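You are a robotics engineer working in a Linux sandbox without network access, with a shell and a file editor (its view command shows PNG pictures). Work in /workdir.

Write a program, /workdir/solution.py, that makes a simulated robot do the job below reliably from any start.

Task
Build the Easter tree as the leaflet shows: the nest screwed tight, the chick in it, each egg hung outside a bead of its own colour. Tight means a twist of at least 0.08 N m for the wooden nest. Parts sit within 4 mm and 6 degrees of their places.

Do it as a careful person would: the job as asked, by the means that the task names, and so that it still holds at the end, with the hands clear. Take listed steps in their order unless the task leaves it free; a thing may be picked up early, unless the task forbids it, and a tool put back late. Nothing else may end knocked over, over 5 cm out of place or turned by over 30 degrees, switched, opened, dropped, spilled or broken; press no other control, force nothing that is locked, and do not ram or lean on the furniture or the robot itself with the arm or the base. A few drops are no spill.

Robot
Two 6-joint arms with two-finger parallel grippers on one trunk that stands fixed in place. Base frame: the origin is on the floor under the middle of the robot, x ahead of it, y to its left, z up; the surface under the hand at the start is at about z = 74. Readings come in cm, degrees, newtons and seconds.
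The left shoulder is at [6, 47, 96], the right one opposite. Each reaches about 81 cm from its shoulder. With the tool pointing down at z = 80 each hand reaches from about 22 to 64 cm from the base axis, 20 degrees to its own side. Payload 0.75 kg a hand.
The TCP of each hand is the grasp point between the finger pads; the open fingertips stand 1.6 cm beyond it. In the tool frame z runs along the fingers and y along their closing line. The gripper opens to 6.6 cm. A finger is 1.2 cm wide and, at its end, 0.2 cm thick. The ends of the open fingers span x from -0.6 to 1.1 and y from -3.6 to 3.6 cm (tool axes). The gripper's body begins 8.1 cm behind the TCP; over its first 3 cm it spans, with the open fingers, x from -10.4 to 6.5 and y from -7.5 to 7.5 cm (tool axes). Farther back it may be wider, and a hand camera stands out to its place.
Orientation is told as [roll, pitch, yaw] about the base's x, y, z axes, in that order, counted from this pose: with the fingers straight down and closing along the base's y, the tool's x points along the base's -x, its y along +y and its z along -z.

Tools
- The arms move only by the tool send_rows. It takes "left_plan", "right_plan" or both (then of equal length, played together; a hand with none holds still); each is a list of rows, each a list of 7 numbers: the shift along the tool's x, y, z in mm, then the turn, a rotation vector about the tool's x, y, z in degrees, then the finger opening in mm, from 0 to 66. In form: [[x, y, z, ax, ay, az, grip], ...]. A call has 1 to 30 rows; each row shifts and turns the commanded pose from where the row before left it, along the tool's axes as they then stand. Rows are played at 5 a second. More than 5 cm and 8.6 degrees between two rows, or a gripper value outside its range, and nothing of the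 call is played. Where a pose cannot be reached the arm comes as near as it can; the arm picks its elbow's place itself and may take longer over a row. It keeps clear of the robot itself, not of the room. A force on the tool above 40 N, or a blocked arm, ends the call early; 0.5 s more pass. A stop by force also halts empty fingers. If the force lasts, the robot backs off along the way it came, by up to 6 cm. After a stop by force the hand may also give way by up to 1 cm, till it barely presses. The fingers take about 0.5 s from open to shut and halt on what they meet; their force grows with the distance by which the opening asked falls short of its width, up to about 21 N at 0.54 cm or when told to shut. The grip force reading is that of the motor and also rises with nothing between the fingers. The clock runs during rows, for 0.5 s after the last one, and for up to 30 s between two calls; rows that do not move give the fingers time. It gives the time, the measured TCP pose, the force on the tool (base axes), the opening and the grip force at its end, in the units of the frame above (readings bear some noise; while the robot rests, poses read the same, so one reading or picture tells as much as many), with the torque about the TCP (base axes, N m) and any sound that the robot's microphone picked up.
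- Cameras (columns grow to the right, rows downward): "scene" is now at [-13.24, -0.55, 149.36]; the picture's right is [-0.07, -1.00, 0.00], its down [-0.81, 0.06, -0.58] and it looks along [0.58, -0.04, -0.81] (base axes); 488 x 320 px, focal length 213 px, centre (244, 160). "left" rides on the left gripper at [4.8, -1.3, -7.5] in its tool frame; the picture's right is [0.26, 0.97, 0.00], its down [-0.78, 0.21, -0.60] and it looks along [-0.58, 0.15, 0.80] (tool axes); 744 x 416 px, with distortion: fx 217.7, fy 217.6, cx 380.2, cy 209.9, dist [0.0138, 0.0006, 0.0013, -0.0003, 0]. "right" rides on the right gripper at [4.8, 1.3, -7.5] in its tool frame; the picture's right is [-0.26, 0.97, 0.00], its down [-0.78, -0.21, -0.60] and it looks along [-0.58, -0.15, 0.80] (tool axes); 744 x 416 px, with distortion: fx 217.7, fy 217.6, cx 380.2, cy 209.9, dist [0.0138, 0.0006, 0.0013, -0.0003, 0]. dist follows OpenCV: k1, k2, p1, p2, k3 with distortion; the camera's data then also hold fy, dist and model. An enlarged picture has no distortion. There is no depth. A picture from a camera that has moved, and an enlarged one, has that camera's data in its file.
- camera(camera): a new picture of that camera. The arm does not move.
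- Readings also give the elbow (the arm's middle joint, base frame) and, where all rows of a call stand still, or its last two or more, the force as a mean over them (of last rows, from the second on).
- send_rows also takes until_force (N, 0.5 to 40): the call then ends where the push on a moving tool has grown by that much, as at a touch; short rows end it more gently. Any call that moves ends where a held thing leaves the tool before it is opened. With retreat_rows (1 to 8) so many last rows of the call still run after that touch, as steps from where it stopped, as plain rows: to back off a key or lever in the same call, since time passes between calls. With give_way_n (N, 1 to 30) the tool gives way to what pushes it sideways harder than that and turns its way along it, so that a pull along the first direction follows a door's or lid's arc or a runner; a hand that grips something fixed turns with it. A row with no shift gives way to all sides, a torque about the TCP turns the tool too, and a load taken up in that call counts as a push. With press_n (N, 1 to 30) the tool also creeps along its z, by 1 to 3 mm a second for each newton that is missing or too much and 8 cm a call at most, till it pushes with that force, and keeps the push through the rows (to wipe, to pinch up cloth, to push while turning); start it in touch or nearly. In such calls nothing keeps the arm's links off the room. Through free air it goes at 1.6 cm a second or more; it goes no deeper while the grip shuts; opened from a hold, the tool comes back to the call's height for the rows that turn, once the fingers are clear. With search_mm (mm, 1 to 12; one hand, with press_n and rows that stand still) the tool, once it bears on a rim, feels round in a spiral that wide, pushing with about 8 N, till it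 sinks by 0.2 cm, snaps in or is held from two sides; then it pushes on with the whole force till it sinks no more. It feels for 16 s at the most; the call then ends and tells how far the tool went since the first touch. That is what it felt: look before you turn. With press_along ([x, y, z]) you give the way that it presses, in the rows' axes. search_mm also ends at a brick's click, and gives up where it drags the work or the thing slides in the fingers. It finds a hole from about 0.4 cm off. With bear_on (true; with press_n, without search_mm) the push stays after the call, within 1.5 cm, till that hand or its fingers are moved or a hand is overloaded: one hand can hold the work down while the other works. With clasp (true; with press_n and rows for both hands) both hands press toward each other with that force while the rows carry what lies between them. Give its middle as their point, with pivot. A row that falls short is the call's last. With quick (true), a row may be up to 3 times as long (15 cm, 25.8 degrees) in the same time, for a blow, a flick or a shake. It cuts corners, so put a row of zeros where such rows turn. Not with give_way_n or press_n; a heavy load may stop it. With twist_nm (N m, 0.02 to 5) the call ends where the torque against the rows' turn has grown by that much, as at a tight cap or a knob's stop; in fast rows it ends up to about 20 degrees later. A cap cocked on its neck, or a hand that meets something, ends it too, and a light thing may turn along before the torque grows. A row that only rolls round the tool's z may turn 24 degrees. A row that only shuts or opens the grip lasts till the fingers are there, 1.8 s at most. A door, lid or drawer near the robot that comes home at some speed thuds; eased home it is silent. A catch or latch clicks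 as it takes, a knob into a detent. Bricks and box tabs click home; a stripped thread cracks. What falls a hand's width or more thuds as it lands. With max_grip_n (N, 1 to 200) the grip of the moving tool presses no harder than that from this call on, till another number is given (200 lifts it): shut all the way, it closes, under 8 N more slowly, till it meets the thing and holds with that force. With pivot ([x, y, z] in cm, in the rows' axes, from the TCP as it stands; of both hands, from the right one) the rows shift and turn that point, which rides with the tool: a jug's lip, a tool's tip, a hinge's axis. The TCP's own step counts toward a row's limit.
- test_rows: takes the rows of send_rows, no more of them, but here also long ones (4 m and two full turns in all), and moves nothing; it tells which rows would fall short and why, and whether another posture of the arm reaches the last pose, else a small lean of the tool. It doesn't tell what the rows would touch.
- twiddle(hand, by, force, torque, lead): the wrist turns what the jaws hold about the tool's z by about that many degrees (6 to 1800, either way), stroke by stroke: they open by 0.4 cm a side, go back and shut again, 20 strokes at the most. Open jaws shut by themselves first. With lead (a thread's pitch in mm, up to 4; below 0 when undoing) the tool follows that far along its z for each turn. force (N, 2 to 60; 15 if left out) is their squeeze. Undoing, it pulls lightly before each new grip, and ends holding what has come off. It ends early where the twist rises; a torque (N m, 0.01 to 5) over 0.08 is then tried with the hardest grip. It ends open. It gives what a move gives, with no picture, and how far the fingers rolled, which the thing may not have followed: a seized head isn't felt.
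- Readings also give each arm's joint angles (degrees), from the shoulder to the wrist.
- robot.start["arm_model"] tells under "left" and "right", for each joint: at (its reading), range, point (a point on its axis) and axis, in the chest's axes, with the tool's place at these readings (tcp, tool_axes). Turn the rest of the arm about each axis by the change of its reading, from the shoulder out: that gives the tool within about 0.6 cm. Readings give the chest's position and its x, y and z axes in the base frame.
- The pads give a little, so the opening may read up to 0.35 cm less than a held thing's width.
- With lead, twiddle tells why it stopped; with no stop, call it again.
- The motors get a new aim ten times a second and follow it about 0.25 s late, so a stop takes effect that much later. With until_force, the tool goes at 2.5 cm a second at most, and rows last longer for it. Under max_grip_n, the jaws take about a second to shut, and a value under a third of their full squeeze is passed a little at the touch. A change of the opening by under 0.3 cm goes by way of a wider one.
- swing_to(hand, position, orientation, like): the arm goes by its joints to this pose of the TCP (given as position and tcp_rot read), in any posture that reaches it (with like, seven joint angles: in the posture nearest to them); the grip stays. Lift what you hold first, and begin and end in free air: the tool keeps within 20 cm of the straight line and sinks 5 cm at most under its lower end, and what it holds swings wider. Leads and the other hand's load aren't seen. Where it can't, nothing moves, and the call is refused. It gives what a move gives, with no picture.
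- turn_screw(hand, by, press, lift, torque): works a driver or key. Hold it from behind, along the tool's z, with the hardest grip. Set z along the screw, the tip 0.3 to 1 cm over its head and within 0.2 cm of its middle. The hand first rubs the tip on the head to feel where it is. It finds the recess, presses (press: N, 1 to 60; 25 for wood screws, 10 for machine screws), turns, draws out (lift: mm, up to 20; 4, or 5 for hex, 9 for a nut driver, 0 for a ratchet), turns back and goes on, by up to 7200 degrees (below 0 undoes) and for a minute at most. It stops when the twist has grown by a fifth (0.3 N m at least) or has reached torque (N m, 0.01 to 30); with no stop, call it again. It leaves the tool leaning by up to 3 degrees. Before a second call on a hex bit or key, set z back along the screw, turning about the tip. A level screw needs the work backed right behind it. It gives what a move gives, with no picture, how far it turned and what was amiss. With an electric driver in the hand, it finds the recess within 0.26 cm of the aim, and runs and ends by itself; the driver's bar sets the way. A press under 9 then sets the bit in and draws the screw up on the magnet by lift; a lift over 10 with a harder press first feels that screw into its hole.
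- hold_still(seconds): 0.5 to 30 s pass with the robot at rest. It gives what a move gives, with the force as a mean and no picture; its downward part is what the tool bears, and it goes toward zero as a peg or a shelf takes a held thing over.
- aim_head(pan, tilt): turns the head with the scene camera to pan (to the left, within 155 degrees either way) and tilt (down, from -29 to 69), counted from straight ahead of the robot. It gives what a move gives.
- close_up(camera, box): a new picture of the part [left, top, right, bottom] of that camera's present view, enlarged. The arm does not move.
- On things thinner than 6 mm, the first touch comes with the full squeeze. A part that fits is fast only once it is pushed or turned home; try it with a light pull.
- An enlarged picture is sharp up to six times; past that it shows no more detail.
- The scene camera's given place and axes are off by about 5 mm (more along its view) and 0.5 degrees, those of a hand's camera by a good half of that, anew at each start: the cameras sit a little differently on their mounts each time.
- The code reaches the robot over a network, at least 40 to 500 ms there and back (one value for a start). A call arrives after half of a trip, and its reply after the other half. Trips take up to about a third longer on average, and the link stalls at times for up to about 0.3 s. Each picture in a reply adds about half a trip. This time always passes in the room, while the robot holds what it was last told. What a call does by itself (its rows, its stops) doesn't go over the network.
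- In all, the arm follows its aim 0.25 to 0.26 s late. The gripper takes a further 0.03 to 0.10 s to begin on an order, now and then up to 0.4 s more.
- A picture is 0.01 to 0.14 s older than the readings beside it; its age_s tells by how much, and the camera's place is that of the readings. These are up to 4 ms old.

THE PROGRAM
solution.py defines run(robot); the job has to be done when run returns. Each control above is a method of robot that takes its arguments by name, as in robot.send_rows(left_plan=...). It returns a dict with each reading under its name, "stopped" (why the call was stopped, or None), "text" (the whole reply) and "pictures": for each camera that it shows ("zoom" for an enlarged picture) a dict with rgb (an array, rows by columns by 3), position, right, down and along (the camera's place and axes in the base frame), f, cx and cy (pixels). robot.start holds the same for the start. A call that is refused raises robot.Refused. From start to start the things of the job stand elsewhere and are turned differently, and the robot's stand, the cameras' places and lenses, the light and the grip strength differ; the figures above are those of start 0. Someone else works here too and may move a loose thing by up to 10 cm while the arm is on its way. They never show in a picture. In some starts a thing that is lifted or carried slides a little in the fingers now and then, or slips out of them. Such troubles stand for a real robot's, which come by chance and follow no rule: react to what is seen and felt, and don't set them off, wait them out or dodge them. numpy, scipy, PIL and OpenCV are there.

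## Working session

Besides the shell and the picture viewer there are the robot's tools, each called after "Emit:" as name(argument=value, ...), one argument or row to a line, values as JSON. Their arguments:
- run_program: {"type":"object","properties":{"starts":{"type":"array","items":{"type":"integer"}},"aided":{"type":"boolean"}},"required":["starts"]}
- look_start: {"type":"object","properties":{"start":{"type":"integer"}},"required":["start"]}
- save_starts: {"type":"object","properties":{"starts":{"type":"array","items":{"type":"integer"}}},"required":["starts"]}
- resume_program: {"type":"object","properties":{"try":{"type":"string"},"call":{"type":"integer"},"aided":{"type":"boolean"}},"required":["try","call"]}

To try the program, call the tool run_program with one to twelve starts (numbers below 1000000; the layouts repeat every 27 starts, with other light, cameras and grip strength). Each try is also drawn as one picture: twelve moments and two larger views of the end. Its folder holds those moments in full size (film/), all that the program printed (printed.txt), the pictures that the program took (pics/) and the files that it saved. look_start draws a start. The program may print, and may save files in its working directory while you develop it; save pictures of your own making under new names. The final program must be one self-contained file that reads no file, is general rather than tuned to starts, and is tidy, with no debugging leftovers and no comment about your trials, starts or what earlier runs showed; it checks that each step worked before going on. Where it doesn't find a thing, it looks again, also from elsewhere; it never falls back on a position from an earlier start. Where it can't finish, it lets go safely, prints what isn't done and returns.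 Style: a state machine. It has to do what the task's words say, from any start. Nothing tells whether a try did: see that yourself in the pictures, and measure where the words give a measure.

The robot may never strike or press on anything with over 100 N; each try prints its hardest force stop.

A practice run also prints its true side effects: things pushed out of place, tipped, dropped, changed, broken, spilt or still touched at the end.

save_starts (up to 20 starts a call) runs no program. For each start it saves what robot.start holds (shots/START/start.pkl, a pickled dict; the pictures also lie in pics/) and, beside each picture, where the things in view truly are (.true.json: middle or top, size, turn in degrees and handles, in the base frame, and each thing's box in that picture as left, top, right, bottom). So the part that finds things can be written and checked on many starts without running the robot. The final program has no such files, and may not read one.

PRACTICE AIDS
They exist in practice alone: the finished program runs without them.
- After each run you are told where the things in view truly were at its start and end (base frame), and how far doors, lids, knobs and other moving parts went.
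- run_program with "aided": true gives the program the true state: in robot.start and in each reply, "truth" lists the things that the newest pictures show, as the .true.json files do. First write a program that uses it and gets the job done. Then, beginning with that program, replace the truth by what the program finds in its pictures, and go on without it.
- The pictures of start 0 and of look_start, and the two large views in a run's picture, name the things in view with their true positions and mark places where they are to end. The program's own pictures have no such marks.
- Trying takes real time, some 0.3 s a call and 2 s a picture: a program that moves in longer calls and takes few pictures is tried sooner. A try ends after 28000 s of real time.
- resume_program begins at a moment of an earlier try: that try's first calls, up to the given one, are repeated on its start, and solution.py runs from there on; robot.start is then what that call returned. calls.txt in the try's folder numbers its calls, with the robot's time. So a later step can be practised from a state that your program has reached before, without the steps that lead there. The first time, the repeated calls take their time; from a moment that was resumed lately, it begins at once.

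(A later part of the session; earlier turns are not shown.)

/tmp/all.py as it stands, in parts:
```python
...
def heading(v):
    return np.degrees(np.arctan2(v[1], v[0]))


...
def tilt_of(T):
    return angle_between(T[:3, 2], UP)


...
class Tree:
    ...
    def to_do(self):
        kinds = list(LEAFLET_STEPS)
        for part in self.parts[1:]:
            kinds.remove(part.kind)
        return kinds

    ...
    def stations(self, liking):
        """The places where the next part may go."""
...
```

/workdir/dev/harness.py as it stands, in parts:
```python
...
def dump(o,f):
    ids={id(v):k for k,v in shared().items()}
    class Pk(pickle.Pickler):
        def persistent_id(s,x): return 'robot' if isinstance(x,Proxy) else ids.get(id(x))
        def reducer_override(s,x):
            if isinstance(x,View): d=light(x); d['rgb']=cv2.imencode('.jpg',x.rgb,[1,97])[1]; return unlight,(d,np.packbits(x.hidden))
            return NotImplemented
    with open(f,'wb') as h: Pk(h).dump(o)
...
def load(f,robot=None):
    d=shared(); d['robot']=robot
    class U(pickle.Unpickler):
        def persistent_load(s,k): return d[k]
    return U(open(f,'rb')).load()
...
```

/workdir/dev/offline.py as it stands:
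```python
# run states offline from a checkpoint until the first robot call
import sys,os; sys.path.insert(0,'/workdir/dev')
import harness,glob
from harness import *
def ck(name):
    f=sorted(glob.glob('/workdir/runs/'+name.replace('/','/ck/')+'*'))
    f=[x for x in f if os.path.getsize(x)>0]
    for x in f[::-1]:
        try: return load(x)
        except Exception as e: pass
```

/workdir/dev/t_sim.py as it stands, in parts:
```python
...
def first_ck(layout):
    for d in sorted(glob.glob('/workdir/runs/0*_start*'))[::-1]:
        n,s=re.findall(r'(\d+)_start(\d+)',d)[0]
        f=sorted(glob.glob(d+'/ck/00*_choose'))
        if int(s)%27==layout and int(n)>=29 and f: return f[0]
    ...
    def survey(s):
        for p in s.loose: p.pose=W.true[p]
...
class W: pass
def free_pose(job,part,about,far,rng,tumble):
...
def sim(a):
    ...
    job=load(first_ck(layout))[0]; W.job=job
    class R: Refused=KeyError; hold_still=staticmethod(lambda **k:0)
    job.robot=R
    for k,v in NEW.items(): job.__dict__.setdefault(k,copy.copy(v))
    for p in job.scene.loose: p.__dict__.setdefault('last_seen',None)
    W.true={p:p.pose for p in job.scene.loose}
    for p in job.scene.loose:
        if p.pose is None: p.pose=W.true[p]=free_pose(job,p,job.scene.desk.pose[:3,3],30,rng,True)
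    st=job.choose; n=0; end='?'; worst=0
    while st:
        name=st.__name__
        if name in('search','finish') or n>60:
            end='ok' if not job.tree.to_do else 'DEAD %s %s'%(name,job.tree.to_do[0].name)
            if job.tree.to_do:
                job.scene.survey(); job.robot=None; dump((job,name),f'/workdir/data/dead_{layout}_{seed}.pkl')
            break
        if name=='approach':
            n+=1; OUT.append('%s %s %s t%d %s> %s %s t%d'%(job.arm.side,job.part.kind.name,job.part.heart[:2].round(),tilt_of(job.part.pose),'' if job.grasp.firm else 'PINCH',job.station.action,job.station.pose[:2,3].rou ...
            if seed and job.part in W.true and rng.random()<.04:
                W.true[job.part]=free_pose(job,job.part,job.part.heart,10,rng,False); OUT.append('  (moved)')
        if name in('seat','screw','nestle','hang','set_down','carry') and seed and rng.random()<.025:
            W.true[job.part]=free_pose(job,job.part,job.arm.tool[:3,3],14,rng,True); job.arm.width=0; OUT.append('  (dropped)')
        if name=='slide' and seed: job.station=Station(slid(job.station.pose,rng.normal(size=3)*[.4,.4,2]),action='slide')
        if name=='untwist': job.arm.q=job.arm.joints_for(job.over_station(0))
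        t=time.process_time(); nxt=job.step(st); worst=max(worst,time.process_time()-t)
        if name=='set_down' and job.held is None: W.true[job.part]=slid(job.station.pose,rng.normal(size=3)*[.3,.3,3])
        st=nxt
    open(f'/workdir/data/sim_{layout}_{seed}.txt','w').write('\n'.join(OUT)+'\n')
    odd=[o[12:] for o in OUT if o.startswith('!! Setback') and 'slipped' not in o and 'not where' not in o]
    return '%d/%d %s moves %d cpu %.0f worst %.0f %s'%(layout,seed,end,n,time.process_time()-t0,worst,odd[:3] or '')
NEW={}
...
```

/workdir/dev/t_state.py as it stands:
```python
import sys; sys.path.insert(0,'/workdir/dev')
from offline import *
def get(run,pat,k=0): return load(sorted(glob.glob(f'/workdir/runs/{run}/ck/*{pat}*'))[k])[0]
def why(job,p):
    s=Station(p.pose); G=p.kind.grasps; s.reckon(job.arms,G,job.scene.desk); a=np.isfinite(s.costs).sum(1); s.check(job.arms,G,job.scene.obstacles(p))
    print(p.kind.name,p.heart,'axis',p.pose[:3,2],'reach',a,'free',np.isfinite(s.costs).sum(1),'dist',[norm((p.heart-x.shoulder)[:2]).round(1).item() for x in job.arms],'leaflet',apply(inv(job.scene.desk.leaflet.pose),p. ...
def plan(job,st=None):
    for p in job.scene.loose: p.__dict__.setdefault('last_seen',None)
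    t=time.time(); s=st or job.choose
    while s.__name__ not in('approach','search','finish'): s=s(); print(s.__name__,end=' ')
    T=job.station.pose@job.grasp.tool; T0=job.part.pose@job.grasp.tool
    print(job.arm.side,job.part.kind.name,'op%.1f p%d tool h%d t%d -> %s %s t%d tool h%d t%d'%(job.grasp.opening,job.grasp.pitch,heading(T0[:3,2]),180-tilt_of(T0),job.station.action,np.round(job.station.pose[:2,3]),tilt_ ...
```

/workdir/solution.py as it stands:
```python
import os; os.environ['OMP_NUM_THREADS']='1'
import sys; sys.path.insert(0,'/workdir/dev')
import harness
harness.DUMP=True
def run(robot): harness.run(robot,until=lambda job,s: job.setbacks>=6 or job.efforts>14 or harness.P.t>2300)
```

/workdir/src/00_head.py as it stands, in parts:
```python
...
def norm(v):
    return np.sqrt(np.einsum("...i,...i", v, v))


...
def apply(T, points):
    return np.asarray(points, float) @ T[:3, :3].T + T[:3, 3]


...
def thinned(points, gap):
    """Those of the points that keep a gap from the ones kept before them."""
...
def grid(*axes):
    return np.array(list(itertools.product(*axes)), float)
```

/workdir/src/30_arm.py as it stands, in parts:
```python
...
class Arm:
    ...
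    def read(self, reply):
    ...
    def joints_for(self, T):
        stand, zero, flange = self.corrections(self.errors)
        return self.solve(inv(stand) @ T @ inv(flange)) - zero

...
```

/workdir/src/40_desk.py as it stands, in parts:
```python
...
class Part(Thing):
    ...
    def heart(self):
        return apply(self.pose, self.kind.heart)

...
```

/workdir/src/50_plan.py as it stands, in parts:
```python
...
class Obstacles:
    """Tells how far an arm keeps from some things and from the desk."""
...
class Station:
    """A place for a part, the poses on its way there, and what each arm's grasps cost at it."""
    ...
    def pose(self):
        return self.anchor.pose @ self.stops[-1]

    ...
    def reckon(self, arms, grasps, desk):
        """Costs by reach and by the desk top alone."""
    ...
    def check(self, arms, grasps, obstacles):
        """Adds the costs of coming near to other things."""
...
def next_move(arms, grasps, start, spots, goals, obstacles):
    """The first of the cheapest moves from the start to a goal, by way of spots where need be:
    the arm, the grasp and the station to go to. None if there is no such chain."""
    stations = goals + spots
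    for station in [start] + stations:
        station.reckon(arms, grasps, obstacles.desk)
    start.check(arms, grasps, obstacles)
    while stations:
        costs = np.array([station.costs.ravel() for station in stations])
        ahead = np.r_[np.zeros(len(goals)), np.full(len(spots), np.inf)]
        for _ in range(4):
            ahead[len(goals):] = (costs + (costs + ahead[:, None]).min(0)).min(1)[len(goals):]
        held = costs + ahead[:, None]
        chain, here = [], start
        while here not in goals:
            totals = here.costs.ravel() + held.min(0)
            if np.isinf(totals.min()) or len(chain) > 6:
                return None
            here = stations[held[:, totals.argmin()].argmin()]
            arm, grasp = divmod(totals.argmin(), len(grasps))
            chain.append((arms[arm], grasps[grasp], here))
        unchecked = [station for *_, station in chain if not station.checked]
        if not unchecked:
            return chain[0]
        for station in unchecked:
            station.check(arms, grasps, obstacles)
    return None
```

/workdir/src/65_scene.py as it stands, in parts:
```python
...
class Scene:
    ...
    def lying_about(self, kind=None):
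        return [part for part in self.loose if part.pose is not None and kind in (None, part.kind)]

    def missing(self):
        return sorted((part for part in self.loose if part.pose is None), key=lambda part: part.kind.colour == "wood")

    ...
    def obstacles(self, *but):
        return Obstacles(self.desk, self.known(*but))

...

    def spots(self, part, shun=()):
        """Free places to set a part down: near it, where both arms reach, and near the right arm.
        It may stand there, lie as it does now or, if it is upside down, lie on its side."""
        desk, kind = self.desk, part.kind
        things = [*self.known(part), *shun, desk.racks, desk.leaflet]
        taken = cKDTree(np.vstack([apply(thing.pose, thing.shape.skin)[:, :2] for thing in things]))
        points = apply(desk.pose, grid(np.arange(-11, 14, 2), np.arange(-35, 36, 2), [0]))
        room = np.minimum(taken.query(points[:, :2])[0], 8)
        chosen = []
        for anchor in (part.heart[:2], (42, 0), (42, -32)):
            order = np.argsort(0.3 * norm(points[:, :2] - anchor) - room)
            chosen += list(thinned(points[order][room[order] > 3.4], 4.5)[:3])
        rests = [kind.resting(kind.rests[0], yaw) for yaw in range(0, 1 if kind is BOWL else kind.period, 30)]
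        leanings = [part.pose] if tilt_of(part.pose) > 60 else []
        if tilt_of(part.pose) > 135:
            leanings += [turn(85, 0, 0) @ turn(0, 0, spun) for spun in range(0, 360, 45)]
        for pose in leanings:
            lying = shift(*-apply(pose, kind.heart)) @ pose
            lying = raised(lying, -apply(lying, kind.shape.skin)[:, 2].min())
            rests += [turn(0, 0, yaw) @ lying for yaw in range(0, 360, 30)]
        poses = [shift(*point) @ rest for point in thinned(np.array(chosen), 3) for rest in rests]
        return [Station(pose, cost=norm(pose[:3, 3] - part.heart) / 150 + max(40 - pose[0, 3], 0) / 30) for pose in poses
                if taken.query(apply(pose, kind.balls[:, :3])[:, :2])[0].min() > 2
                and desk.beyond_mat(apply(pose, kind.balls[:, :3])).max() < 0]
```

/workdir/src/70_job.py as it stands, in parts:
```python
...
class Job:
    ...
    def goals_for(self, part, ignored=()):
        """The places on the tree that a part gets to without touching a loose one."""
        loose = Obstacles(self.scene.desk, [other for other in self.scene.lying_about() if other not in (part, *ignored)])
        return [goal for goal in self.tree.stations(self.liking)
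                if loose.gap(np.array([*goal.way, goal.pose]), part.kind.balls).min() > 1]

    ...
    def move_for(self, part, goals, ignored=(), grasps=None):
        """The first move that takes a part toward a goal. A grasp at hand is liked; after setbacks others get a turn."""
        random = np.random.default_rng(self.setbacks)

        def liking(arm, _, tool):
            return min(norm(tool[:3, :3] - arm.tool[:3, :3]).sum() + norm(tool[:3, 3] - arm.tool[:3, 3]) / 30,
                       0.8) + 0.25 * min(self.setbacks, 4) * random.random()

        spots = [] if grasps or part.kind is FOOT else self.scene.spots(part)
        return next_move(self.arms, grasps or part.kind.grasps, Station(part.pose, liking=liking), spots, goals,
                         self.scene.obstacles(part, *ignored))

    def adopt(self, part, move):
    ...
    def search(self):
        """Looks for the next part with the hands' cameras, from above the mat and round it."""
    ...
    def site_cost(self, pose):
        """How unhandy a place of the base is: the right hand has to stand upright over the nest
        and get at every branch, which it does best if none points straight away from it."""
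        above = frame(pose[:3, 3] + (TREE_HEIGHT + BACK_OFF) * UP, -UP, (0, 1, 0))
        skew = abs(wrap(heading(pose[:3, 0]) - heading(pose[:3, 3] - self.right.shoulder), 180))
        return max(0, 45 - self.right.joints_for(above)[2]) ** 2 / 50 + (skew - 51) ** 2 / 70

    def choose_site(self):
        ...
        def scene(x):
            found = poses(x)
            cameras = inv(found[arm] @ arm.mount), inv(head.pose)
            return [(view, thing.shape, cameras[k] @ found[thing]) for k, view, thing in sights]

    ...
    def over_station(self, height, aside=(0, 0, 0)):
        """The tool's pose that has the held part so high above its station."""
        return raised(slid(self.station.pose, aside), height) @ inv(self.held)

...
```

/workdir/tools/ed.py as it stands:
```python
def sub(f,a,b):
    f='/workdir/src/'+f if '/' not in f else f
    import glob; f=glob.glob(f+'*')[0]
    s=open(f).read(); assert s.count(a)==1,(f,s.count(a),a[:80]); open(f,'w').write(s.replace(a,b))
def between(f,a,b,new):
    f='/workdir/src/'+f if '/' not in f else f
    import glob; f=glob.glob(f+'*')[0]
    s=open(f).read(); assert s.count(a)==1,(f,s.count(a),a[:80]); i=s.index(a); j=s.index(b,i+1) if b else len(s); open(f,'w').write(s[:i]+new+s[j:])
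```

```bash
cd /workdir && python3 - <<'E'
import sys; sys.path.insert(0,'tools')
from ed import *
sub('/workdir/dev/t_sim.py',"job.arm.q=job.arm.joints_for(job.over_station(0))","job.arm.q=job.arm.joints_for(job.over_station(0)); job.part.pose=job.station.pose")
E
ls -d runs/0*_start17 runs/0*_start44 2>/dev/null; ls runs/*_start17/ck | head -12; cat > /tmp/a.py <<'E'
import sys; sys.path.insert(0,'/workdir/dev')
from t_state import *
for n in sys.argv[1:]:
    job=load(f'/workdir/data/dead_{n}.pkl')[0]; sc=job.scene; kind=job.tree.to_do[0]
    print(n,'base',job.tree.base.pose[:2,3],'mat',sc.desk.pose[:2,3])
    for p in sc.lying_about(kind): why(job,p)
E
python3 /tmp/a.py 4_0 8_0 9_0; cat data/sim_4_0.txt; grep APPROACH runs/031_start4/log.txt | head -3
```

```text
runs/030_start17
0000_001_prepare
0031_002_survey
0040_003_calibrate
0065_004_recover
0065_005_survey
0075_006_calibrate
0100_007_choose
0100_008_choose_site
0100_009_approach
0104_010_take
0109_011_carry
0112_012_set_down
4_0 base [ 45.18 -21.88] mat [ 39.62 -21.86]
long trunk piece [72.24  2.91 75.6 ] axis [ 0.06 -1.    0.06] reach [0 0] free [0 0] dist [82.9, 79.6] leaflet [10.88 24.35  7.09]
8_0 base [ 39.82 -12.6 ] mat [40.27 -6.59]
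short trunk piece [72.73 16.26 75.6 ] axis [-0.13  0.99  0.04] reach [0 0] free [0 0] dist [92.0, 73.5] leaflet [11.46 23.8   7.37]
9_0 base [ 47.32 -23.64] mat [ 45.78 -22.61]
short trunk piece [65.5   8.46 75.6 ] axis [1.   0.04 0.02] reach [0 0] free [0 0] dist [81.3, 70.9] leaflet [-6.87 24.63 -1.57]
right base [ 45. -22.] t0 > slide [ 45. -22.] t0
65 APPROACH t=134 cpu=36 right base at [ 45. -22.] t0 w1.4 p0 tool h0 t0 -> slide [ 45. -22.] t0 tool h0 t0
95 APPROACH t=190 cpu=41 right long trunk piece at [54. -3.] t0 w1.4 p-45 tool h5 t44 -> seat [ 45. -22.] t0 tool h70 t45
137 APPROACH t=255 cpu=42 right longest branch at [27. -7.] t0 w3.2 p-15 tool h105 t14 -> seat [ 45. -22.] t0 tool h174 t14
```

```bash
cd /workdir && python3 - <<'E'
import sys; sys.path.insert(0,'tools')
from ed import *
F='/workdir/dev/t_sim.py'
sub(F,"/ck/00*_choose","/ck/0*_choose")
sub(F,"        if name in('search','finish') or n>60:","""        if name=='search' and len(stuck)<3:
            job.robot=None; dump((job,name),f'/workdir/data/dead_{layout}_{seed}_{len(stuck)}.pkl'); job.robot=R
            p=job.scene.missing()[0]; p.pose=W.true[p]; stuck.append('%s %s t%d'%(p.kind.name,p.heart[:2].round(),tilt_of(p.pose)))
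            job.robot=None; job.scene.survey(); dump((job,name),f'/workdir/data/dead_{layout}_{seed}_{len(stuck)-1}.pkl'); job.robot=R
            W.true[p]=free_pose(job,p,job.scene.desk.pose[:3,3],25,rng,True); st=job.survey; continue
        if name in('search','finish') or n>60:""")
sub(F,"end='?';","end='?'; stuck=[];")
sub(F,"odd[:3] or '')","odd[:3] or '')+(' STUCK %s'%stuck if stuck else '')")
E
OMP_NUM_THREADS=1 OPENBLAS_NUM_THREADS=1 python3 dev/t_sim.py all 0 > data/sim0.txt 2>&1; cat data/sim0.txt
```

```text
0/0 ok moves 24 cpu 43 worst 6 
1/0 ok moves 22 cpu 32 worst 6 
2/0 ok moves 25 cpu 33 worst 4 
3/0 DEAD finish pink egg moves 38 cpu 43 worst 4 
4/0 ok moves 24 cpu 38 worst 4  STUCK ['long trunk piece [72.  3.] t86']
5/0 ok moves 26 cpu 41 worst 5 
6/0 ok moves 24 cpu 36 worst 4 
7/0 ok moves 27 cpu 26 worst 4 
8/0 ok moves 38 cpu 66 worst 6  STUCK ['short trunk piece [73. 16.] t87']
9/0 ok moves 23 cpu 36 worst 5  STUCK ['short trunk piece [66.  8.] t88']
10/0 ok moves 24 cpu 30 worst 4 
11/0 ok moves 22 cpu 26 worst 4 
12/0 ok moves 26 cpu 33 worst 4 
13/0 ok moves 23 cpu 37 worst 5 
14/0 ok moves 25 cpu 31 worst 3 
15/0 ok moves 32 cpu 44 worst 5 
16/0 ok moves 24 cpu 24 worst 3 
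17/0 ok moves 27 cpu 36 worst 4 
18/0 ok moves 27 cpu 39 worst 6 
19/0 ok moves 28 cpu 32 worst 4 
20/0 ok moves 26 cpu 26 worst 3 
21/0 ok moves 22 cpu 21 worst 3 
22/0 ok moves 24 cpu 21 worst 5 
23/0 ok moves 24 cpu 20 worst 3 
24/0 ok moves 24 cpu 28 worst 4 
25/0 ok moves 24 cpu 27 worst 4 
26/0 ok moves 46 cpu 35 worst 3 
```

```bash
cd /workdir && sed -n 13,20p data/sim_3_0.txt; echo; sed -n 8,16p data/sim_26_0.txt; echo; grep -c PINCH data/sim_*_0.txt | grep -v ":0"; sed -n 7,26p data/sim_8_0.txt; grep "APPROACH\|!!" runs/029_start9/log.txt runs/030_start9/log.txt -h | grep "short trunk" | cut -c1-140
```

```text
right chick [32. 11.] t0 > nestle [ 46. -22.] t0
right pink egg [ 32. -67.] t0 > hang [ 34. -19.] t23
right pink egg [ 55. -62.] t1 PINCH> set_down [ 38. -49.] t0
right pink egg [ 37. -49.] t0 PINCH> set_down [42. -1.] t0
left pink egg [43. -1.] t0 PINCH> set_down [48. 13.] t0
left pink egg [48. 13.] t0 PINCH> set_down [42. -1.] t0
left pink egg [42. -1.] t0 PINCH> set_down [48. 13.] t0
left pink egg [48. 13.] t0 PINCH> set_down [42. -1.] t0

left short trunk piece [42. 26.] t3 > set_down [34.  7.] t0
right short trunk piece [34.  7.] t0 > seat [ 38. -11.] t0
left short branch [43. 12.] t0 > set_down [36.  9.] t0
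right short branch [37.  9.] t0 > seat [ 38. -11.] t0
left studded trunk piece [57. 22.] t0 > set_down [36.  9.] t0
right studded trunk piece [37.  9.] t0 > seat [ 38. -11.] t0
right shortest branch [ 39. -27.] t0 > seat [ 38. -11.] t0
left nest [58.  1.] t0 PINCH> set_down [58. 17.] t0
left nest [58. 16.] t0 PINCH> set_down [44. 23.] t0

data/sim_15_0.txt:1
data/sim_26_0.txt:16
data/sim_3_0.txt:24
data/sim_8_0.txt:9
left short trunk piece [49. -0.] t90 > set_down [46.  3.] t90
left short trunk piece [45.  5.] t90 > set_down [45.  4.] t0
right short trunk piece [45.  5.] t0 > seat [ 40. -13.] t0
right short branch [37. 16.] t0 > seat [ 40. -13.] t0
left studded trunk piece [55. 32.] t3 PINCH> set_down [43. 22.] t0
left studded trunk piece [44. 22.] t0 PINCH> set_down [45.  6.] t0
left studded trunk piece [45.  6.] t0 PINCH> set_down [51. 20.] t0
left studded trunk piece [51. 20.] t0 PINCH> set_down [45.  6.] t0
left studded trunk piece [45.  6.] t0 > set_down [41. 10.] t0
right studded trunk piece [42. 10.] t0 > seat [ 40. -13.] t0
right shortest branch [ 37. -29.] t0 > seat [ 40. -13.] t0
left nest [67. 22.] t0 PINCH> set_down [53. 18.] t0
left nest [53. 19.] t0 PINCH> set_down [45.  6.] t0
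right purple egg [ 32. -40.] t0 > set_down [ 29. -26.] t0
right purple egg [ 27. -37.] t0 > set_down [ 37. -34.] t0
left nest [46.  7.] t0 PINCH> set_down [53. 20.] t0
left nest [53. 20.] t0 PINCH> set_down [39. 14.] t0
right nest [40. 14.] t0 > set_down [ 31. -32.] t0
right nest [ 31. -32.] t0 > screw [ 40. -13.] t0
left chick [37. 32.] t0 PINCH> set_down [43. 18.] t0
150 APPROACH t=201 cpu=44 right short trunk piece at [42. 13.] t0 w3.2 p-45 tool h37 t45 -> seat [ 49. -24.] t0 tool h81 t45
235 APPROACH t=296 cpu=53 right short trunk piece at [ 28. -10.] t80 w3.2 p-90 tool h140 t12 -> seat [ 49. -24.] t0 tool h-8 t89
246 !! Setback: the fingers missed the short trunk piece
258 APPROACH t=329 cpu=59 left short trunk piece at [28.  6.] t78 w3.2 p90 tool h178 t11 -> set_down [35. 10.] t78 tool h-91 t11
262 !! Setback: the short trunk piece is not where it was seen
269 APPROACH t=343 cpu=64 left short trunk piece at [65.  8.] t11 w1.4 p30 tool h-31 t32 -> set_down [41. 10.] t0 tool h-90 t30
272 !! Setback: the short trunk piece is not where it was seen
153 APPROACH t=220 cpu=48 right short trunk piece at [42. 13.] t0 w3.2 p-45 tool h37 t45 -> seat [ 47. -24.] t0 tool h84 t45
262 APPROACH t=352 cpu=68 left short trunk piece at [66.  9.] t84 w3.2 p-120 tool h-21 t39 -> set_down [36. 10.] t84 tool h-141 t39
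290 APPROACH t=391 cpu=71 right short trunk piece at [41. 10.] t89 w3.2 p-60 tool h74 t30 -> seat [ 47. -24.] t0 tool h115 t59
```

```bash
cd /workdir && cat > /tmp/b.py <<'E'
import sys; sys.path.insert(0,'/workdir/dev')
from t_state import *
for n in sys.argv[1:]:
    job=load(f'/workdir/data/dead_{n}.pkl')[0]; sc=job.scene; kind=job.tree.to_do[0]; p=sc.lying_about(kind)[0]
    print(n,'base',job.tree.base.pose[:2,3],heading(job.tree.base.pose[:3,0]),'mat',sc.desk.pose[:2,3],'leaflet',sc.desk.leaflet.pose[:2,3])
    print([(x.kind.name,x.heart[:2].round().tolist()) for x in sc.lying_about()])
    why(job,p)
    G=job.tree.stations(job.liking); print('goals',len(G),len(job.goals_for(p)))
    for g in G[:6]:
        g.reckon(job.arms,kind.grasps,sc.desk); a=np.isfinite(g.costs).sum(1); g.check(job.arms,kind.grasps,sc.obstacles(p)); print('  ',g.pose[:3,3],a,np.isfinite(g.costs).sum(1), Obstacles(sc.desk,[]).gap(np.array([*g.way,g.pose]),kind.balls))
E
python3 /tmp/b.py 3_0
```

```text
3_0 base [ 46.49 -21.97] 157.98848964007098 mat [ 40.94 -21.98] leaflet [ 60.04 -15.22]
[('pink egg', [42.0, -1.0]), ('blue egg', [40.0, -65.0]), ('blue egg', [53.0, -36.0]), ('yellow egg', [38.0, -57.0]), ('yellow egg', [59.0, -46.0]), ('purple egg', [33.0, -53.0]), ('purple egg', [62.0, -49.0])]
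pink egg [41.57 -0.55 76.6 ] axis [0. 0. 1.] reach [229 177] free [128 126] dist [58.5, 59.4] leaflet [-18.24  13.93  -6.01]
goals 6 0
   [ 58.36 -26.77  78.94] [269   0] [2 0] [0.33 1.91 2.5 ]
   [ 57.73 -28.34  79.24] [253   0] [2 0] [0.77 2.32 2.5 ]
   [ 59.   -25.2   79.24] [256   0] [0 0] [0.14 1.45 2.42]
   [ 58.36 -26.77  78.94] [269   0] [2 0] [0.33 1.89 2.5 ]
   [ 57.73 -28.34  79.24] [253   0] [2 0] [0.77 2.33 2.5 ]
   [ 59.   -25.2   79.24] [256   0] [0 0] [0.1  1.51 2.43]
```

```bash
cd /workdir && grep -n "def thinned" -A10 src/00_head.py && python3 - <<'E'
import sys; sys.path.insert(0,'tools')
from ed import *
sub('65','''    def spots(self, part, shun=()):
        """Free places to set a part down: near it, where both arms reach, and near the right arm.
''','''    def spots(self, part, shun=(), cramped=False):
        """Free places to set a part down: near it, where both arms reach, and near the right arm.
''')
sub('65','''grid(np.arange(-11, 14, 2), np.arange(-35, 36, 2), [0]))
        room = np.minimum(taken.query(points[:, :2])[0], 8)
        chosen = []
        for anchor in (part.heart[:2], (42, 0), (42, -32)):
            order = np.argsort(0.3 * norm(points[:, :2] - anchor) - room)
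            chosen += list(thinned(points[order][room[order] > 3.4], 4.5)[:3])
''','''grid(np.arange(-13 if cramped else -11, 14, 2), np.arange(-35, 36, 2), [0]))
        room = np.minimum(taken.query(points[:, :2])[0], 5 if cramped else 8)
        chosen = []
        for anchor, more in ((part.heart[:2], 1), ((34 if cramped else 40, 0), 7), ((42, -32), 3)):
            order = np.argsort(0.3 * norm(points[:, :2] - anchor) - room)
            chosen += list(thinned(points[order][room[order] > 3.4], 3.5 if cramped else 4.5)[:3 + cramped * more])
''')
sub('70','''        spots = [] if grasps or part.kind is FOOT else self.scene.spots(part)
        return next_move(self.arms, grasps or part.kind.grasps, Station(part.pose, liking=liking), spots, goals,
                         self.scene.obstacles(part, *ignored))
''','''        def by_way_of(spots):
            return next_move(self.arms, grasps or part.kind.grasps, Station(part.pose, liking=liking), spots, goals,
                             self.scene.obstacles(part, *ignored))

        if grasps or part.kind is FOOT:
            return by_way_of([])
        return by_way_of(self.scene.spots(part)) or by_way_of(self.scene.spots(part, cramped=True))
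''')
sub('50','''    stations = goals + spots
    for station in [start] + stations:
        station.reckon(arms, grasps, obstacles.desk)
    start.check(arms, grasps, obstacles)
    while stations:
''','''    start.reckon(arms, grasps, obstacles.desk)
    start.check(arms, grasps, obstacles)
    stations = goals + spots if goals and np.isfinite(start.costs.min()) else []
    for station in stations:
        station.reckon(arms, grasps, obstacles.desk)
    while stations:
''')
sub('70','''        and get at every branch, which it does best if none points straight away from it."""''','''        and get at every branch, which it does best if none points straight away from it or ends at the leaflet."""''')
sub('70','''        return max(0, 45 - self.right.joints_for(above)[2]) ** 2 / 50 + (skew - 51) ** 2 / 70
''','''        gap = -apply(inv(self.scene.desk.leaflet.pose) @ pose, grid((-16.5, 16.5), [0], [6]))[:, 0].max()
        return (max(0, 45 - self.right.joints_for(above)[2]) ** 2 / 50 + (skew - 51) ** 2 / 70
                + max(0, 6 - gap) ** 2 / 4)
''')
sub('70','part.kind.balls).min() > 1]','part.kind.balls).min() > 0.7]')
E
OMP_NUM_THREADS=1 OPENBLAS_NUM_THREADS=1 python3 dev/t_sim.py 3,8,26,19,15 0,1; grep -c PINCH data/sim_*_[01].txt | grep -v ":0"
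```

```text
115:def thinned(points, gap):
116-    """Those of the points that keep a gap from the ones kept before them."""
117-    keep = np.ones(len(points), bool)
118-    for k, near in enumerate(cKDTree(points).query_ball_point(points, gap)):
119-        if keep[k]:
120-            keep[near], keep[k] = False, True
121-    return points[keep]
122-
123-
124-def grid(*axes):
125-    return np.array(list(itertools.product(*axes)), float)
3/0 ok moves 22 cpu 46 worst 8 
8/0 ok moves 25 cpu 42 worst 7  STUCK ['short trunk piece [73. 16.] t87']
26/0 ok moves 28 cpu 30 worst 5 
19/0 ok moves 26 cpu 34 worst 5 
15/0 ok moves 31 cpu 61 worst 7 
3/1 ok moves 28 cpu 118 worst 49 
8/1 ok moves 24 cpu 38 worst 5  STUCK ['short trunk piece [73. 16.] t87']
26/1 ok moves 41 cpu 179 worst 47 
19/1 ok moves 30 cpu 53 worst 8 
15/1 ok moves 32 cpu 66 worst 7 
data/sim_15_0.txt:1
data/sim_15_1.txt:1
```

```bash
cd /workdir && cat > tools/build <<'E'
#!/usr/bin/env python3
# src/*.py -> clean solution (default /workdir/solution.py)
import glob,re,sys
s='\n\n\n'.join(open(f).read().strip('\n') for f in sorted(glob.glob('/workdir/src/*.py')))+'\n'
s=''.join(l for l in s.splitlines(True) if not re.search(r"(^\s*|: )log\('",l))
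assert not re.search(r'(?<![\w.])log\(',s)
compile(s,'solution.py','exec')
open(sys.argv[1] if len(sys.argv)>1 else '/workdir/solution.py','w').write(s); print(len(s.splitlines()),'lines; longest',max(map(len,s.splitlines())))
E
chmod +x tools/build; tools/build /tmp/sol.py
(OMP_NUM_THREADS=1 OPENBLAS_NUM_THREADS=1 python3 dev/t_sim.py all 1,2 > data/sim1.txt 2>&1 &) ; cat data/sim_26_1.txt; cat src/00_head.py | head -30
```

```text
right base [ 51. -12.] t0 > slide [ 38. -11.] t0
left long trunk piece [44. 32.] t0 > set_down [40.  1.] t0
right long trunk piece [41.  0.] t0 > seat [ 38. -11.] t0
right longest branch [35. 15.] t1 > seat [ 38. -11.] t0
left short trunk piece [51. 16.] t0 > set_down [38.  1.] t0
right short trunk piece [38.  0.] t0 > seat [ 38. -11.] t0
right long branch [ 32. -30.] t1 > seat [ 38. -11.] t0
left short trunk piece [42. 26.] t3 > set_down [34.  9.] t0
right short trunk piece [35.  9.] t0 > seat [ 38. -11.] t0
left short branch [43. 12.] t0 > set_down [34.  9.] t0
right short branch [34.  9.] t0 > seat [ 38. -11.] t0
left studded trunk piece [57. 22.] t0 > set_down [34.  9.] t0
right studded trunk piece [34.  9.] t0 > seat [ 38. -11.] t0
right shortest branch [ 39. -27.] t0 > seat [ 38. -11.] t0
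left nest [58.  1.] t0 > set_down [34.  5.] t0
right nest [35.  5.] t0 > set_down [ 36. -31.] t0
right nest [ 37. -31.] t0 > screw [ 38. -11.] t0
  (dropped)
!! Setback: slipped out
left nest [41.  1.] t180 > set_down [40. 10.] t85
left nest [41.  8.] t85 > set_down [42.  9.] t85
  (dropped)
!! Setback: slipped out
left nest [40. 14.] t180 > set_down [41. 16.] t85
left nest [40. 15.] t85 > set_down [42. 15.] t85
right nest [40. 14.] t85 > set_down [ 36. -31.] t0
right nest [ 36. -31.] t0 > screw [ 38. -11.] t0
  (dropped)
!! Setback: slipped out
right nest [ 42. -38.] t180 > set_down [ 34. -35.] t180
right nest [ 34. -35.] t180 > set_down [ 34. -34.] t85
right nest [ 34. -36.] t85 > set_down [ 35. -36.] t85
right nest [ 34. -36.] t85 > set_down [ 40. -35.] t0
right nest [ 40. -35.] t0 > screw [ 38. -11.] t0
left chick [67. 29.] t0 > set_down [40.  9.] t0
right chick [40.  8.] t0 > nestle [ 38. -11.] t0
right pink egg [ 62. -55.] t0 > hang [ 25. -13.] t23
right pink egg [ 42. -49.] t0 > hang [ 51. -11.] t11
right blue egg [ 39. -43.] t0 > hang [ 38. -22.] t11
right blue egg [ 45. -33.] t1 > set_down [ 36. -43.] t0
right blue egg [ 35. -43.] t0 > hang [38. -1.] t11
right yellow egg [ 67. -38.] t96 > set_down [ 39. -35.] t96
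right yellow egg [ 38. -34.] t96 > hang [ 30. -12.] t11
  (dropped)
!! Setback: slipped out
right yellow egg [ 27. -25.] t94 > hang [ 46. -11.] t11
right yellow egg [ 57. -36.] t0 > hang [ 29. -10.] t23
right purple egg [ 48. -57.] t94 > hang [ 36. -18.] t23
right purple egg [ 45. -41.] t1 > hang [39. -5.] t23
"""Builds the Easter tree of the leaflet. Lengths are in cm, angles in degrees."""
import contextlib
import copy
import functools
import itertools

import cv2
import numpy as np
from numpy.linalg import inv
from scipy.sparse.csgraph import dijkstra
from scipy.spatial import cKDTree
from scipy.spatial.transform import Rotation

# ---------------------------------------------------------------- geometry

UP = np.array([0.0, 0.0, 1.0])


def unit(v):
    v = np.asarray(v, float)
    return v / np.maximum(norm(v), 1e-12)[..., None]


def norm(v):
    return np.sqrt(np.einsum("...i,...i", v, v))


def wrap(angle, period=360.0):
    return (angle + period / 2) % period - period / 2
Traceback (most recent call last):
  File "/workdir/tools/build", line 6, in <module>
    assert not re.search(r'(?<![\w.])log\(',s)
           ^^^^^^^^^^^^^^^^^^^^^^^^^^^^^^^^^^^
AssertionError
```

```bash
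cd /workdir && grep -n "log(" src/*.py | grep -v "log('" ; cat src/20_vision.py
```

```text
src/20_vision.py:3:# log(red / green) and log(blue / green) under white light
src/20_vision.py:20:        self.tone = np.log(self.smooth + 40)
src/20_vision.py:53:        logs = np.log(self.smooth + 6)
# ---------------------------------------------------------------- pictures and edge fitting

# log(red / green) and log(blue / green) under white light
COLOURS = {"mat": (-0.14, 0.16), "wood": (0.18, -0.31), "grey": (0.02, -0.06), "green": (-0.5, -0.58),
           "pink": (0.38, 0.05), "blue": (-0.31, 0.28), "yellow": (0.17, -0.85), "purple": (0.28, 0.46),
           "glaring yellow": (0.0, -0.58)}


class View:
    """A pinhole picture, the pose of its camera and the pixels that are not to be used."""

    def __init__(self, picture):
        self.rgb = np.asarray(picture["rgb"])
        self.f = picture["f"]
        self.centre = np.array([picture["cx"], picture["cy"]]) - 0.5
        self.size = np.array(self.rgb.shape[1::-1])
        self.pose = frame(picture["position"], picture["along"], picture["down"])
        self.hidden = np.zeros(self.rgb.shape[:2], bool)
        self.smooth = cv2.GaussianBlur(self.rgb.astype(np.float32), (0, 0), 0.8)
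        self.tone = np.log(self.smooth + 40)
        self._responses = {}

    def pixels(self, points):
        """Pixels of points that are given in the camera's frame."""
        return self.f * points[..., :2] / np.maximum(points[..., 2:], 1e-3) + self.centre

    def project(self, points):
        return self.pixels(apply(inv(self.pose), points))

    def scale(self, point):
        """Pixels to the cm at a point."""
        return self.f / max(apply(inv(self.pose), point)[2], 4)

    def rays(self, pixels):
        flat = (np.asarray(pixels, float) - self.centre) / self.f
        return unit(flat @ self.pose[:3, :2].T + self.pose[:3, 2])

    def on_plane(self, pixels, z):
        rays = self.rays(pixels)
        return self.pose[:3, 3] + rays * (z - self.pose[2, 3]) / rays[..., 2:]

    def lookup(self, image, pixels):
        at = np.clip(np.round(pixels), 0, self.size - 1).astype(int)
        return image[at[..., 1], at[..., 0]]

    def shows(self, pixels, border=3):
        inside = np.all((pixels >= border) & (pixels < self.size - 1 - border), -1)
        return inside & ~self.lookup(self.hidden, pixels)

    def labels(self):
        """The nearest of the known colours for each pixel, once the camera's cast is taken out."""
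        logs = np.log(self.smooth + 6)
        chroma = logs[..., ::2] - logs[..., 1:2]
        known = cKDTree(list(COLOURS.values()))
        sample, cast = chroma[::6, ::6].reshape(-1, 2), np.zeros(2)
        for _ in range(3):
            nearest = known.query(sample - cast)[1]
            if np.mean(nearest < 2) > 0.1:
                cast = np.median((sample - known.data[nearest])[nearest < 2], 0)
        return np.argmin([np.hypot(chroma[..., 0] - a, chroma[..., 1] - b)
                          for a, b in (known.data + cast).astype(np.float32)], 0).astype(np.uint8)

    def coloured(self, name):
        glare = name == "wood" and self.smooth[..., 0] > 205
        return np.array([colour.endswith(name) for colour in COLOURS])[self.labels] | glare

    def silhouette(self, things, border=0):
        """The pixels that some things cover."""
        mask = np.zeros(self.hidden.shape, np.uint8)
        for thing in things:
            T = inv(self.pose) @ thing.pose
            for outline in thing.shape.hulls(inv(T)[:3, 3]):
                points = apply(T, outline)
                if points[:, 2].max() > 1:
                    pixels = np.clip(self.pixels(points[points[:, 2] > 0.3]), -2e4, 2e4)
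                    cv2.fillConvexPoly(mask, cv2.convexHull(np.round(pixels).astype(np.int32)), 1)
        return cv2.dilate(mask, np.ones((2 * border + 1,) * 2)) > 0

    def behind(self, things, border=2):
        """The same view without what some things cover."""
        view = copy.copy(self)
        view.hidden, view._responses = self.hidden | self.silhouette(things, border), {}
        return view

    def trace(self, shape, T):
        """The edges of a shape at T in the camera's frame, their pixels and their normals in the picture."""
        edges = shape.edges(inv(T)[:3, 3])
        pixels = self.pixels(apply(T, edges[:, :3]))
        along = unit(self.pixels(apply(T, edges[:, :3] + 0.01 * edges[:, 3:])) - pixels)
        keep = self.shows(pixels)
        return edges[keep], pixels[keep], along[keep] @ [[0, -1], [1, 0]]

    def find_edges(self, pixels, normals, lighter, reach):
        """For each pixel: how far along its normal the likeliest edge lies, and how clear it is."""
        steps = np.arange(-np.ceil(reach) - 4, np.ceil(reach) + 5, dtype=np.float32)
        line = pixels[:, None].astype(np.float32) + steps[:, None] * normals[:, None].astype(np.float32)
        aside = 1.3 * (normals @ [[0, 1], [-1, 0]])[:, None].astype(np.float32)
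        left, middle, right = (cv2.remap(self.tone, line + k * aside, None, cv2.INTER_LINEAR,
                                         borderMode=cv2.BORDER_REPLICATE) for k in (-1, 0, 1))
        mean = (left + middle + right) / 3
        across = norm(mean[:, 2:] - mean[:, :-2]) / 2
        along = norm(right - left)[:, 4:-4] / 2.6
        before, peak, after = across[:, 2:-4], across[:, 3:-3], across[:, 4:-2]
        sharp = np.maximum(peak - np.minimum(across[:, :-6], across[:, 6:]), 0)
        clear = sharp ** 2 / (sharp ** 2 + 0.022 ** 2)
        clear *= (peak >= before) & (peak > after) & (along < 0.5 * peak + 0.005)
        clear *= ~lighter[:, None] | ((mean[:, 5:-3] - mean[:, 3:-5]).sum(2) > 0)
        merit = clear * peak ** 0.25 * np.exp(-1.2 * (steps[4:-4] / reach) ** 2)
        best = np.arange(len(pixels)), merit.argmax(1)
        bend = np.minimum(before[best] - 2 * peak[best] + after[best], -1e-6)
        fine = np.clip((before[best] - after[best]) / (2 * bend), -0.5, 0.5)
        return steps[4:-4][best[1]] + fine, clear[best]

    def match(self, shape, T, reach, narrowing):
        """Points on a shape's edges, the pixels where they seem to be, the normals there,
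        how clear that is and how many pixels wide the search was."""
        edges, pixels, normals = self.trace(shape, T)
        points = edges[:, :3]
        if not len(edges):
            return points, pixels, normals, np.zeros(0), np.zeros(0)
        width = max(narrowing * max(reach * self.scale(apply(self.pose @ T, points.mean(0))), 4), 2)
        away, clear = self.find_edges(pixels, normals, norm(edges[:, 3:]) > 1.5, width)
        return points, pixels + away[:, None] * normals, normals, clear, np.full(len(edges), width)

    def contours(self):
        """How clear an edge there is at each pixel, and twice its direction."""
        gx, gy = (cv2.Sobel(self.tone, cv2.CV_32F, k, 1 - k, scale=0.125) for k in (1, 0))
        xx, xy, yy = (cv2.GaussianBlur((a * b).sum(2), (0, 0), 0.8) for a, b in ((gx, gx), (gx, gy), (gy, gy)))
        strength = np.sqrt(np.hypot(xx - yy, 2 * xy))
        strength = np.maximum(strength - 0.8 * cv2.GaussianBlur(np.minimum(strength, 0.03), (0, 0), 4), 0)
        return strength ** 2 / (strength ** 2 + 0.025 ** 2), np.arctan2(2 * xy, xx - yy)

    def clutter(self, thing):
        """The length of the edges that run through a wooden thing and are neither its own nor its grain."""
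        own = np.zeros(self.hidden.shape, np.uint8)
        pixels = np.round(self.trace(thing.shape, inv(self.pose) @ thing.pose)[1]).astype(int)
        own[pixels[:, 1], pixels[:, 0]] = 1
        scale = self.f / norm(thing.pose[:3, 3] - self.pose[:3, 3])
        plain = self.silhouette([thing]) & ~self.hidden & (cv2.dilate(own, np.ones((int(scale / 5) + 5,) * 2)) == 0)
        grain = np.radians(heading(np.subtract(*self.project(apply(thing.pose, [UP, -UP])))))
        clear, direction = (values[plain] for values in self.contours)
        return np.sum((clear > 0.5) & (np.cos(direction - 2 * grain) > -0.8)) / 3 / scale

    def responses(self, cell):
        """For eight directions, how clear an edge there is in or beside each cell of pixels."""
        if cell not in self._responses:
            clear, direction = self.contours
            maps = []
            for k in range(8):
                agree = np.clip(2 * np.cos(direction - k * np.pi / 4) - 0.85, 0, 1) * ~self.hidden
                wide = cv2.dilate((clear * agree).astype(np.float32), np.ones((cell | 1,) * 2))
                wide = cv2.GaussianBlur(wide[::cell, ::cell], (0, 0), 0.55)
                maps.append(wide - 0.5 * cv2.GaussianBlur(wide, (0, 0), 5))
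            self._responses[cell] = np.array(maps)
        return self._responses[cell]

    def agreement(self, pixels, normals, cell):
        """How well edges (along the last axis but one) agree with the picture, about 0 to 1."""
        maps = self.responses(cell)
        bins = np.round(np.arctan2(normals[..., 1], normals[..., 0]) * 8 / np.pi).astype(int) % 8
        at = np.round(pixels / cell).astype(int)
        near = np.clip(at, 0, np.array(maps.shape[:0:-1]) - 1)
        return (maps[bins, near[..., 1], near[..., 0]] * np.all(at == near, -1)).mean(-1)

    def slide(self, shape, T, shifts, cell):
        """The agreement of a shape at the pose T (base frame) for each of some shifts."""
        T = inv(self.pose) @ T
        edges, _, normals = self.trace(shape, T)
        if len(edges) < 12:
            return np.zeros(len(shifts))
        some = slice(None, None, len(edges) // 100 + 1)
        moved = self.pixels(apply(T, edges[some, :3]) + (shifts @ self.pose[:3, :3])[:, None])
        return self.agreement(moved, normals[some], cell)


class Fit:
    """Finds the numbers x that lay shapes onto the edges in pictures.

    scene(x) lists (view, shape, pose of the shape in the camera's frame); spread is how far
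    each number is expected to lie from zero; reach is how far off the edges may be at first.
    """

    NOISE = 2.5

    def __init__(self, scene, spread, reach, start=None):
        prior = np.diag(np.asarray(spread, float) ** -2)
        self.x = np.zeros(len(spread)) if start is None else start
        self.information = 0 * prior
        for narrowing in 0.65 ** np.arange(12):
            matches = [view.match(shape, T, reach, narrowing) for view, shape, T in scene(self.x)]
            clear, widths = (np.concatenate([match[k] for match in matches]) for k in (3, 4))
            self.support, self.shares, self.count = 0.0, [0.0] * len(matches), len(clear)
            self.hits, self.points = 0 * clear, np.vstack([match[0] for match in matches])
            if self.count < 6:
                return

            def misses(x):
                return np.concatenate([np.sum((view.pixels(apply(T, points)) - found) * normals, 1)
                                       for (view, _, T), (points, found, normals, *_) in zip(scene(x), matches)])

            miss, step = misses(self.x), np.zeros(len(spread))
            slopes = np.stack([(misses(self.x + 1e-3 * e) - miss) / 1e-3 for e in np.eye(len(spread))], 1)
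            for scale in (0.7, 0.5, 0.35, 0.35):
                weight = clear / (1 + ((miss + slopes @ step) / (scale * widths + 0.4)) ** 2) ** 2
                weighted = slopes.T * weight / np.maximum(self.NOISE, widths) ** 2
                self.information = weighted @ slopes
                step = -np.linalg.solve(self.information + prior, weighted @ miss + prior @ self.x)
            self.x = self.x + step
            self.hits = clear * np.exp(-0.5 * ((miss + slopes @ step) / 1.2) ** 2)
            ends = np.cumsum([len(match[3]) for match in matches])
            self.shares = [some.sum() / max(len(some), 10) for some in np.split(self.hits, ends[:-1])]
            self.support = self.hits.mean()
            if widths.max() <= 2:
                return

    @classmethod
    def best(cls, scene, spread, reach, enough=0.7):
        """A fit from zero or, where that has not enough support, the best from some likely starts."""
        fits = [cls(scene, spread, reach)]
        for seed in range(3):
            if fits[-1].support < enough and fits[0].count:
                fits.append(cls(scene, spread, reach / 2, cls._likely_start(scene, np.asarray(spread), reach, seed)))
        return max(fits, key=lambda fit: (fit.support - 0.2) * fit.count)

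    @staticmethod
    def _likely_start(scene, spread, reach, seed):
        """Of many random x, bred for a few rounds, the one whose edges agree best with the pictures."""
        scenes = [scene(x) for x in np.vstack([0 * spread, np.diag(0.01 * spread)])]
        traces = []
        for k, (view, shape, T) in enumerate(scenes[0]):
            edges, pixels, normals = (values[::5] for values in view.trace(shape, T))
            if len(edges):
                slopes = [100 * (view.pixels(apply(moved[k][2], edges[:, :3])) - pixels) for moved in scenes[1:]]
                cell = int(np.clip(reach / 2 * view.scale(apply(view.pose @ T, edges[:, :3].mean(0))), 3, 7))
                traces.append((view, pixels, normals, np.array(slopes), cell))
        random = np.random.default_rng(seed)
        trials = np.zeros((1, len(spread)))
        for scatter, kept in ((0.7 + 0.4 * seed, 60), (0.4, 30), (0.2, 10), (0.1, 1)):
            trials = np.repeat(trials, 1200 // len(trials), 0)
            trials += random.normal(0, scatter, trials.shape) * random.random((len(trials), 1)) ** 0.3
            score = sum(len(pixels) * view.agreement(pixels + np.tensordot(trials, slopes, 1), normals, cell)
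                        for view, pixels, normals, slopes, cell in traces) - 0.05 * norm(trials) ** 2
            trials = trials[np.argsort(-score)[:kept]]
        return trials[0] * spread


def close_up(robot, camera, whole, points=None, border=1.0):
    """The part of a camera's whole view that holds some points and a border round them."""
    low, high = np.zeros(2), whole.size
    if points is not None:
        pixels = np.clip(whole.project(points), 0, whole.size)
        scale = whole.f / max(apply(inv(whole.pose), points)[:, 2].mean(), 4)
        margin, sharp = border * scale, scale / 45
        share = np.clip(((np.ptp(pixels, axis=0) + 2 * margin) / whole.size).max(), max(1 / 6, sharp), 1)
        middle = (pixels.min(0) + pixels.max(0)) / 2
        low = np.clip(middle - share * whole.size / 2, 0, (1 - share) * whole.size)
        high = low + share * whole.size
    reply = robot.close_up(camera=camera, box=[int(round(x)) for x in (*low, *high)])
    view = View(reply["pictures"]["zoom"])
    view.pose = whole.pose
    return view


def panorama(robot, whole, points, camera="scene", f=1000.0):
    """The part of a camera's whole view that holds some points, stitched from close-ups.
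    Each is exposed for itself, so a picture of the whole evens them out and fills in burnt-out colours."""
    zoom = min(f / whole.f, 6)
    pixels = whole.project(points)
    tile = np.ceil(whole.size / zoom).astype(int)
    low = np.clip(pixels.min(0), 0, whole.size - tile).astype(int)
    high = np.clip(pixels.max(0), low + tile, whole.size).astype(int)
    size = tuple(int(n) for n in (high - low) * zoom)
    centre = (whole.centre + 0.5 - low) * zoom - 0.5

    def laid(view, image):
        scale = zoom * whole.f / view.f
        return cv2.warpAffine(image.astype(np.float32), np.c_[scale * np.eye(2), centre - scale * view.centre],
                              size, flags=cv2.INTER_CUBIC)

    view = close_up(robot, camera, whole)
    rough = laid(view, view.rgb)
    total, weights = 1e-4 * rough, 1e-4
    counts = np.ceil((high - low - 6) / (tile - 6)).astype(int)
    for corner in itertools.product(*(np.linspace(*span).astype(int) for span in zip(low, high - tile, counts))):
        reply = robot.close_up(camera=camera, box=[int(x) for x in (*corner, *(corner + tile))])
        view = View(reply["pictures"]["zoom"])
        across, down = (np.clip(np.minimum(np.arange(n), np.arange(n)[::-1]) - 2, 0, 20) for n in view.size)
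        weight = np.maximum(laid(view, np.outer(down, across)), 0)[..., None]
        image = laid(view, view.rgb)
        burnt, lit = np.clip((image - 240) / 10, 0, 1), weight * (image < 240)
        image *= (lit * rough).sum((0, 1)) / np.maximum((lit * image).sum((0, 1)), 1)
        total, weights = total + weight * (image + burnt * np.maximum(rough - image, 0)), weights + weight
    return View({"rgb": np.clip(total / weights + 0.5, 0, 255).astype(np.uint8), "f": zoom * whole.f,
                 "cx": centre[0] + 0.5, "cy": centre[1] + 0.5, "position": whole.pose[:3, 3],
                 "along": whole.pose[:3, 2], "down": whole.pose[:3, 1]})
```

```bash
cd /workdir && sed -i 's/^assert not re.search.*$/assert "log(\x27" not in s/' tools/build && tools/build /tmp/sol.py; sleep 560; cat data/sim1.txt
```

```text
2368 lines; longest 124
0/1 ok moves 26 cpu 57 worst 8 
1/1 ok moves 23 cpu 47 worst 8 
2/1 ok moves 25 cpu 42 worst 6 
3/1 ok moves 28 cpu 114 worst 52 
4/1 ok moves 24 cpu 37 worst 5  STUCK ['long trunk piece [72.  3.] t86']
5/1 ok moves 34 cpu 74 worst 12 
6/1 ok moves 26 cpu 41 worst 5 
7/1 ok moves 32 cpu 43 worst 5 
8/1 ok moves 24 cpu 37 worst 5  STUCK ['short trunk piece [73. 16.] t87']
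9/1 ok moves 30 cpu 68 worst 8  STUCK ['short trunk piece [66.  8.] t88', 'short trunk piece [ 65. -28.] t90', 'blue egg [ 57. -14.] t94']
10/1 ok moves 27 cpu 60 worst 9 
11/1 ok moves 24 cpu 34 worst 5 
12/1 ok moves 27 cpu 42 worst 5 
13/1 ok moves 25 cpu 43 worst 6 
14/1 ok moves 32 cpu 62 worst 6 
15/1 ok moves 32 cpu 66 worst 7 
16/1 ok moves 30 cpu 42 worst 5 
17/1 ok moves 37 cpu 100 worst 11  STUCK ['yellow egg [58. -9.] t94']
18/1 ok moves 28 cpu 53 worst 8 
19/1 ok moves 30 cpu 50 worst 8 
20/1 ok moves 29 cpu 42 worst 5 
21/1 ok moves 27 cpu 42 worst 6 
22/1 ok moves 28 cpu 41 worst 7 
```

```bash
cd /workdir && grep -H "!! Setback" runs/0{29,30,31,34}_*/log.txt | sed 's/runs\///; s/\/log.txt//; s/!! Setback://' | cut -c1-130 | grep -v "not where\|does not reach\|not get down\|askew" | awk '{k=$0; sub(/:[0-9]+/,"",k); if(!(k in s)){s[k]=1; print}}' | head -50
```

```text
029_start1:732  no free way for the right arm
029_start10:950  the pink egg is nowhere in view
029_start3:734  no free way for the right arm
029_start3:765  the right arm fell short
029_start6:773  no free way for the right arm
029_start9:246  the fingers missed the short trunk piece
030_start16:478  the nest has moved
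030_start17:65  the left camera does not show the mat
030_start5:767  the fingers missed the chick
030_start9:273  the left arm fell short
031_start11:742  no free way for the right arm
031_start21:805  the nest does not go down its thread
031_start21:805  no free way for the right arm
031_start23:864  no free way for the right arm
031_start24:928  no free way for the right arm
031_start8:165  the left arm fell short
034_start25:129  the longest branch has moved
034_start48:558  the right arm was stopped: stopped in row 4 (right hand): the force on the tool passed its limit at 43 N (the rea
034_start54:523  the right arm was stopped: stopped in row 4 (right hand): the force on the tool passed its limit at 60 N (the rea
034_start60:70  the shortest branch has moved
034_start60:321  the long branch does not sit in its place
```

```bash
cd /workdir && sleep 575; tail -n +24 data/sim1.txt
```

```text
23/1 ok moves 36 cpu 261 worst 54 
24/1 ok moves 25 cpu 48 worst 6 
25/1 ok moves 28 cpu 35 worst 5 
26/1 ok moves 41 cpu 164 worst 42 
0/2 ok moves 29 cpu 62 worst 9 
1/2 ok moves 25 cpu 37 worst 5  STUCK ['studded trunk piece [ 53. -17.] t90']
2/2 ok moves 27 cpu 37 worst 4  STUCK ['short branch [45. -6.] t0']
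3/2 ok moves 28 cpu 41 worst 7 
4/2 ok moves 26 cpu 38 worst 5  STUCK ['long trunk piece [72.  3.] t86']
5/2 ok moves 30 cpu 49 worst 5 
6/2 ok moves 25 cpu 36 worst 5 
7/2 ok moves 27 cpu 29 worst 5 
8/2 ok moves 25 cpu 34 worst 5  STUCK ['short trunk piece [73. 16.] t87']
9/2 ok moves 24 cpu 41 worst 5  STUCK ['short trunk piece [66.  8.] t88']
10/2 ok moves 31 cpu 59 worst 8 
11/2 ok moves 24 cpu 35 worst 5 
12/2 ok moves 28 cpu 40 worst 4 
13/2 ok moves 24 cpu 41 worst 6 
14/2 ok moves 25 cpu 43 worst 4 
15/2 ok moves 34 cpu 68 worst 6 
16/2 ok moves 29 cpu 40 worst 5 
```

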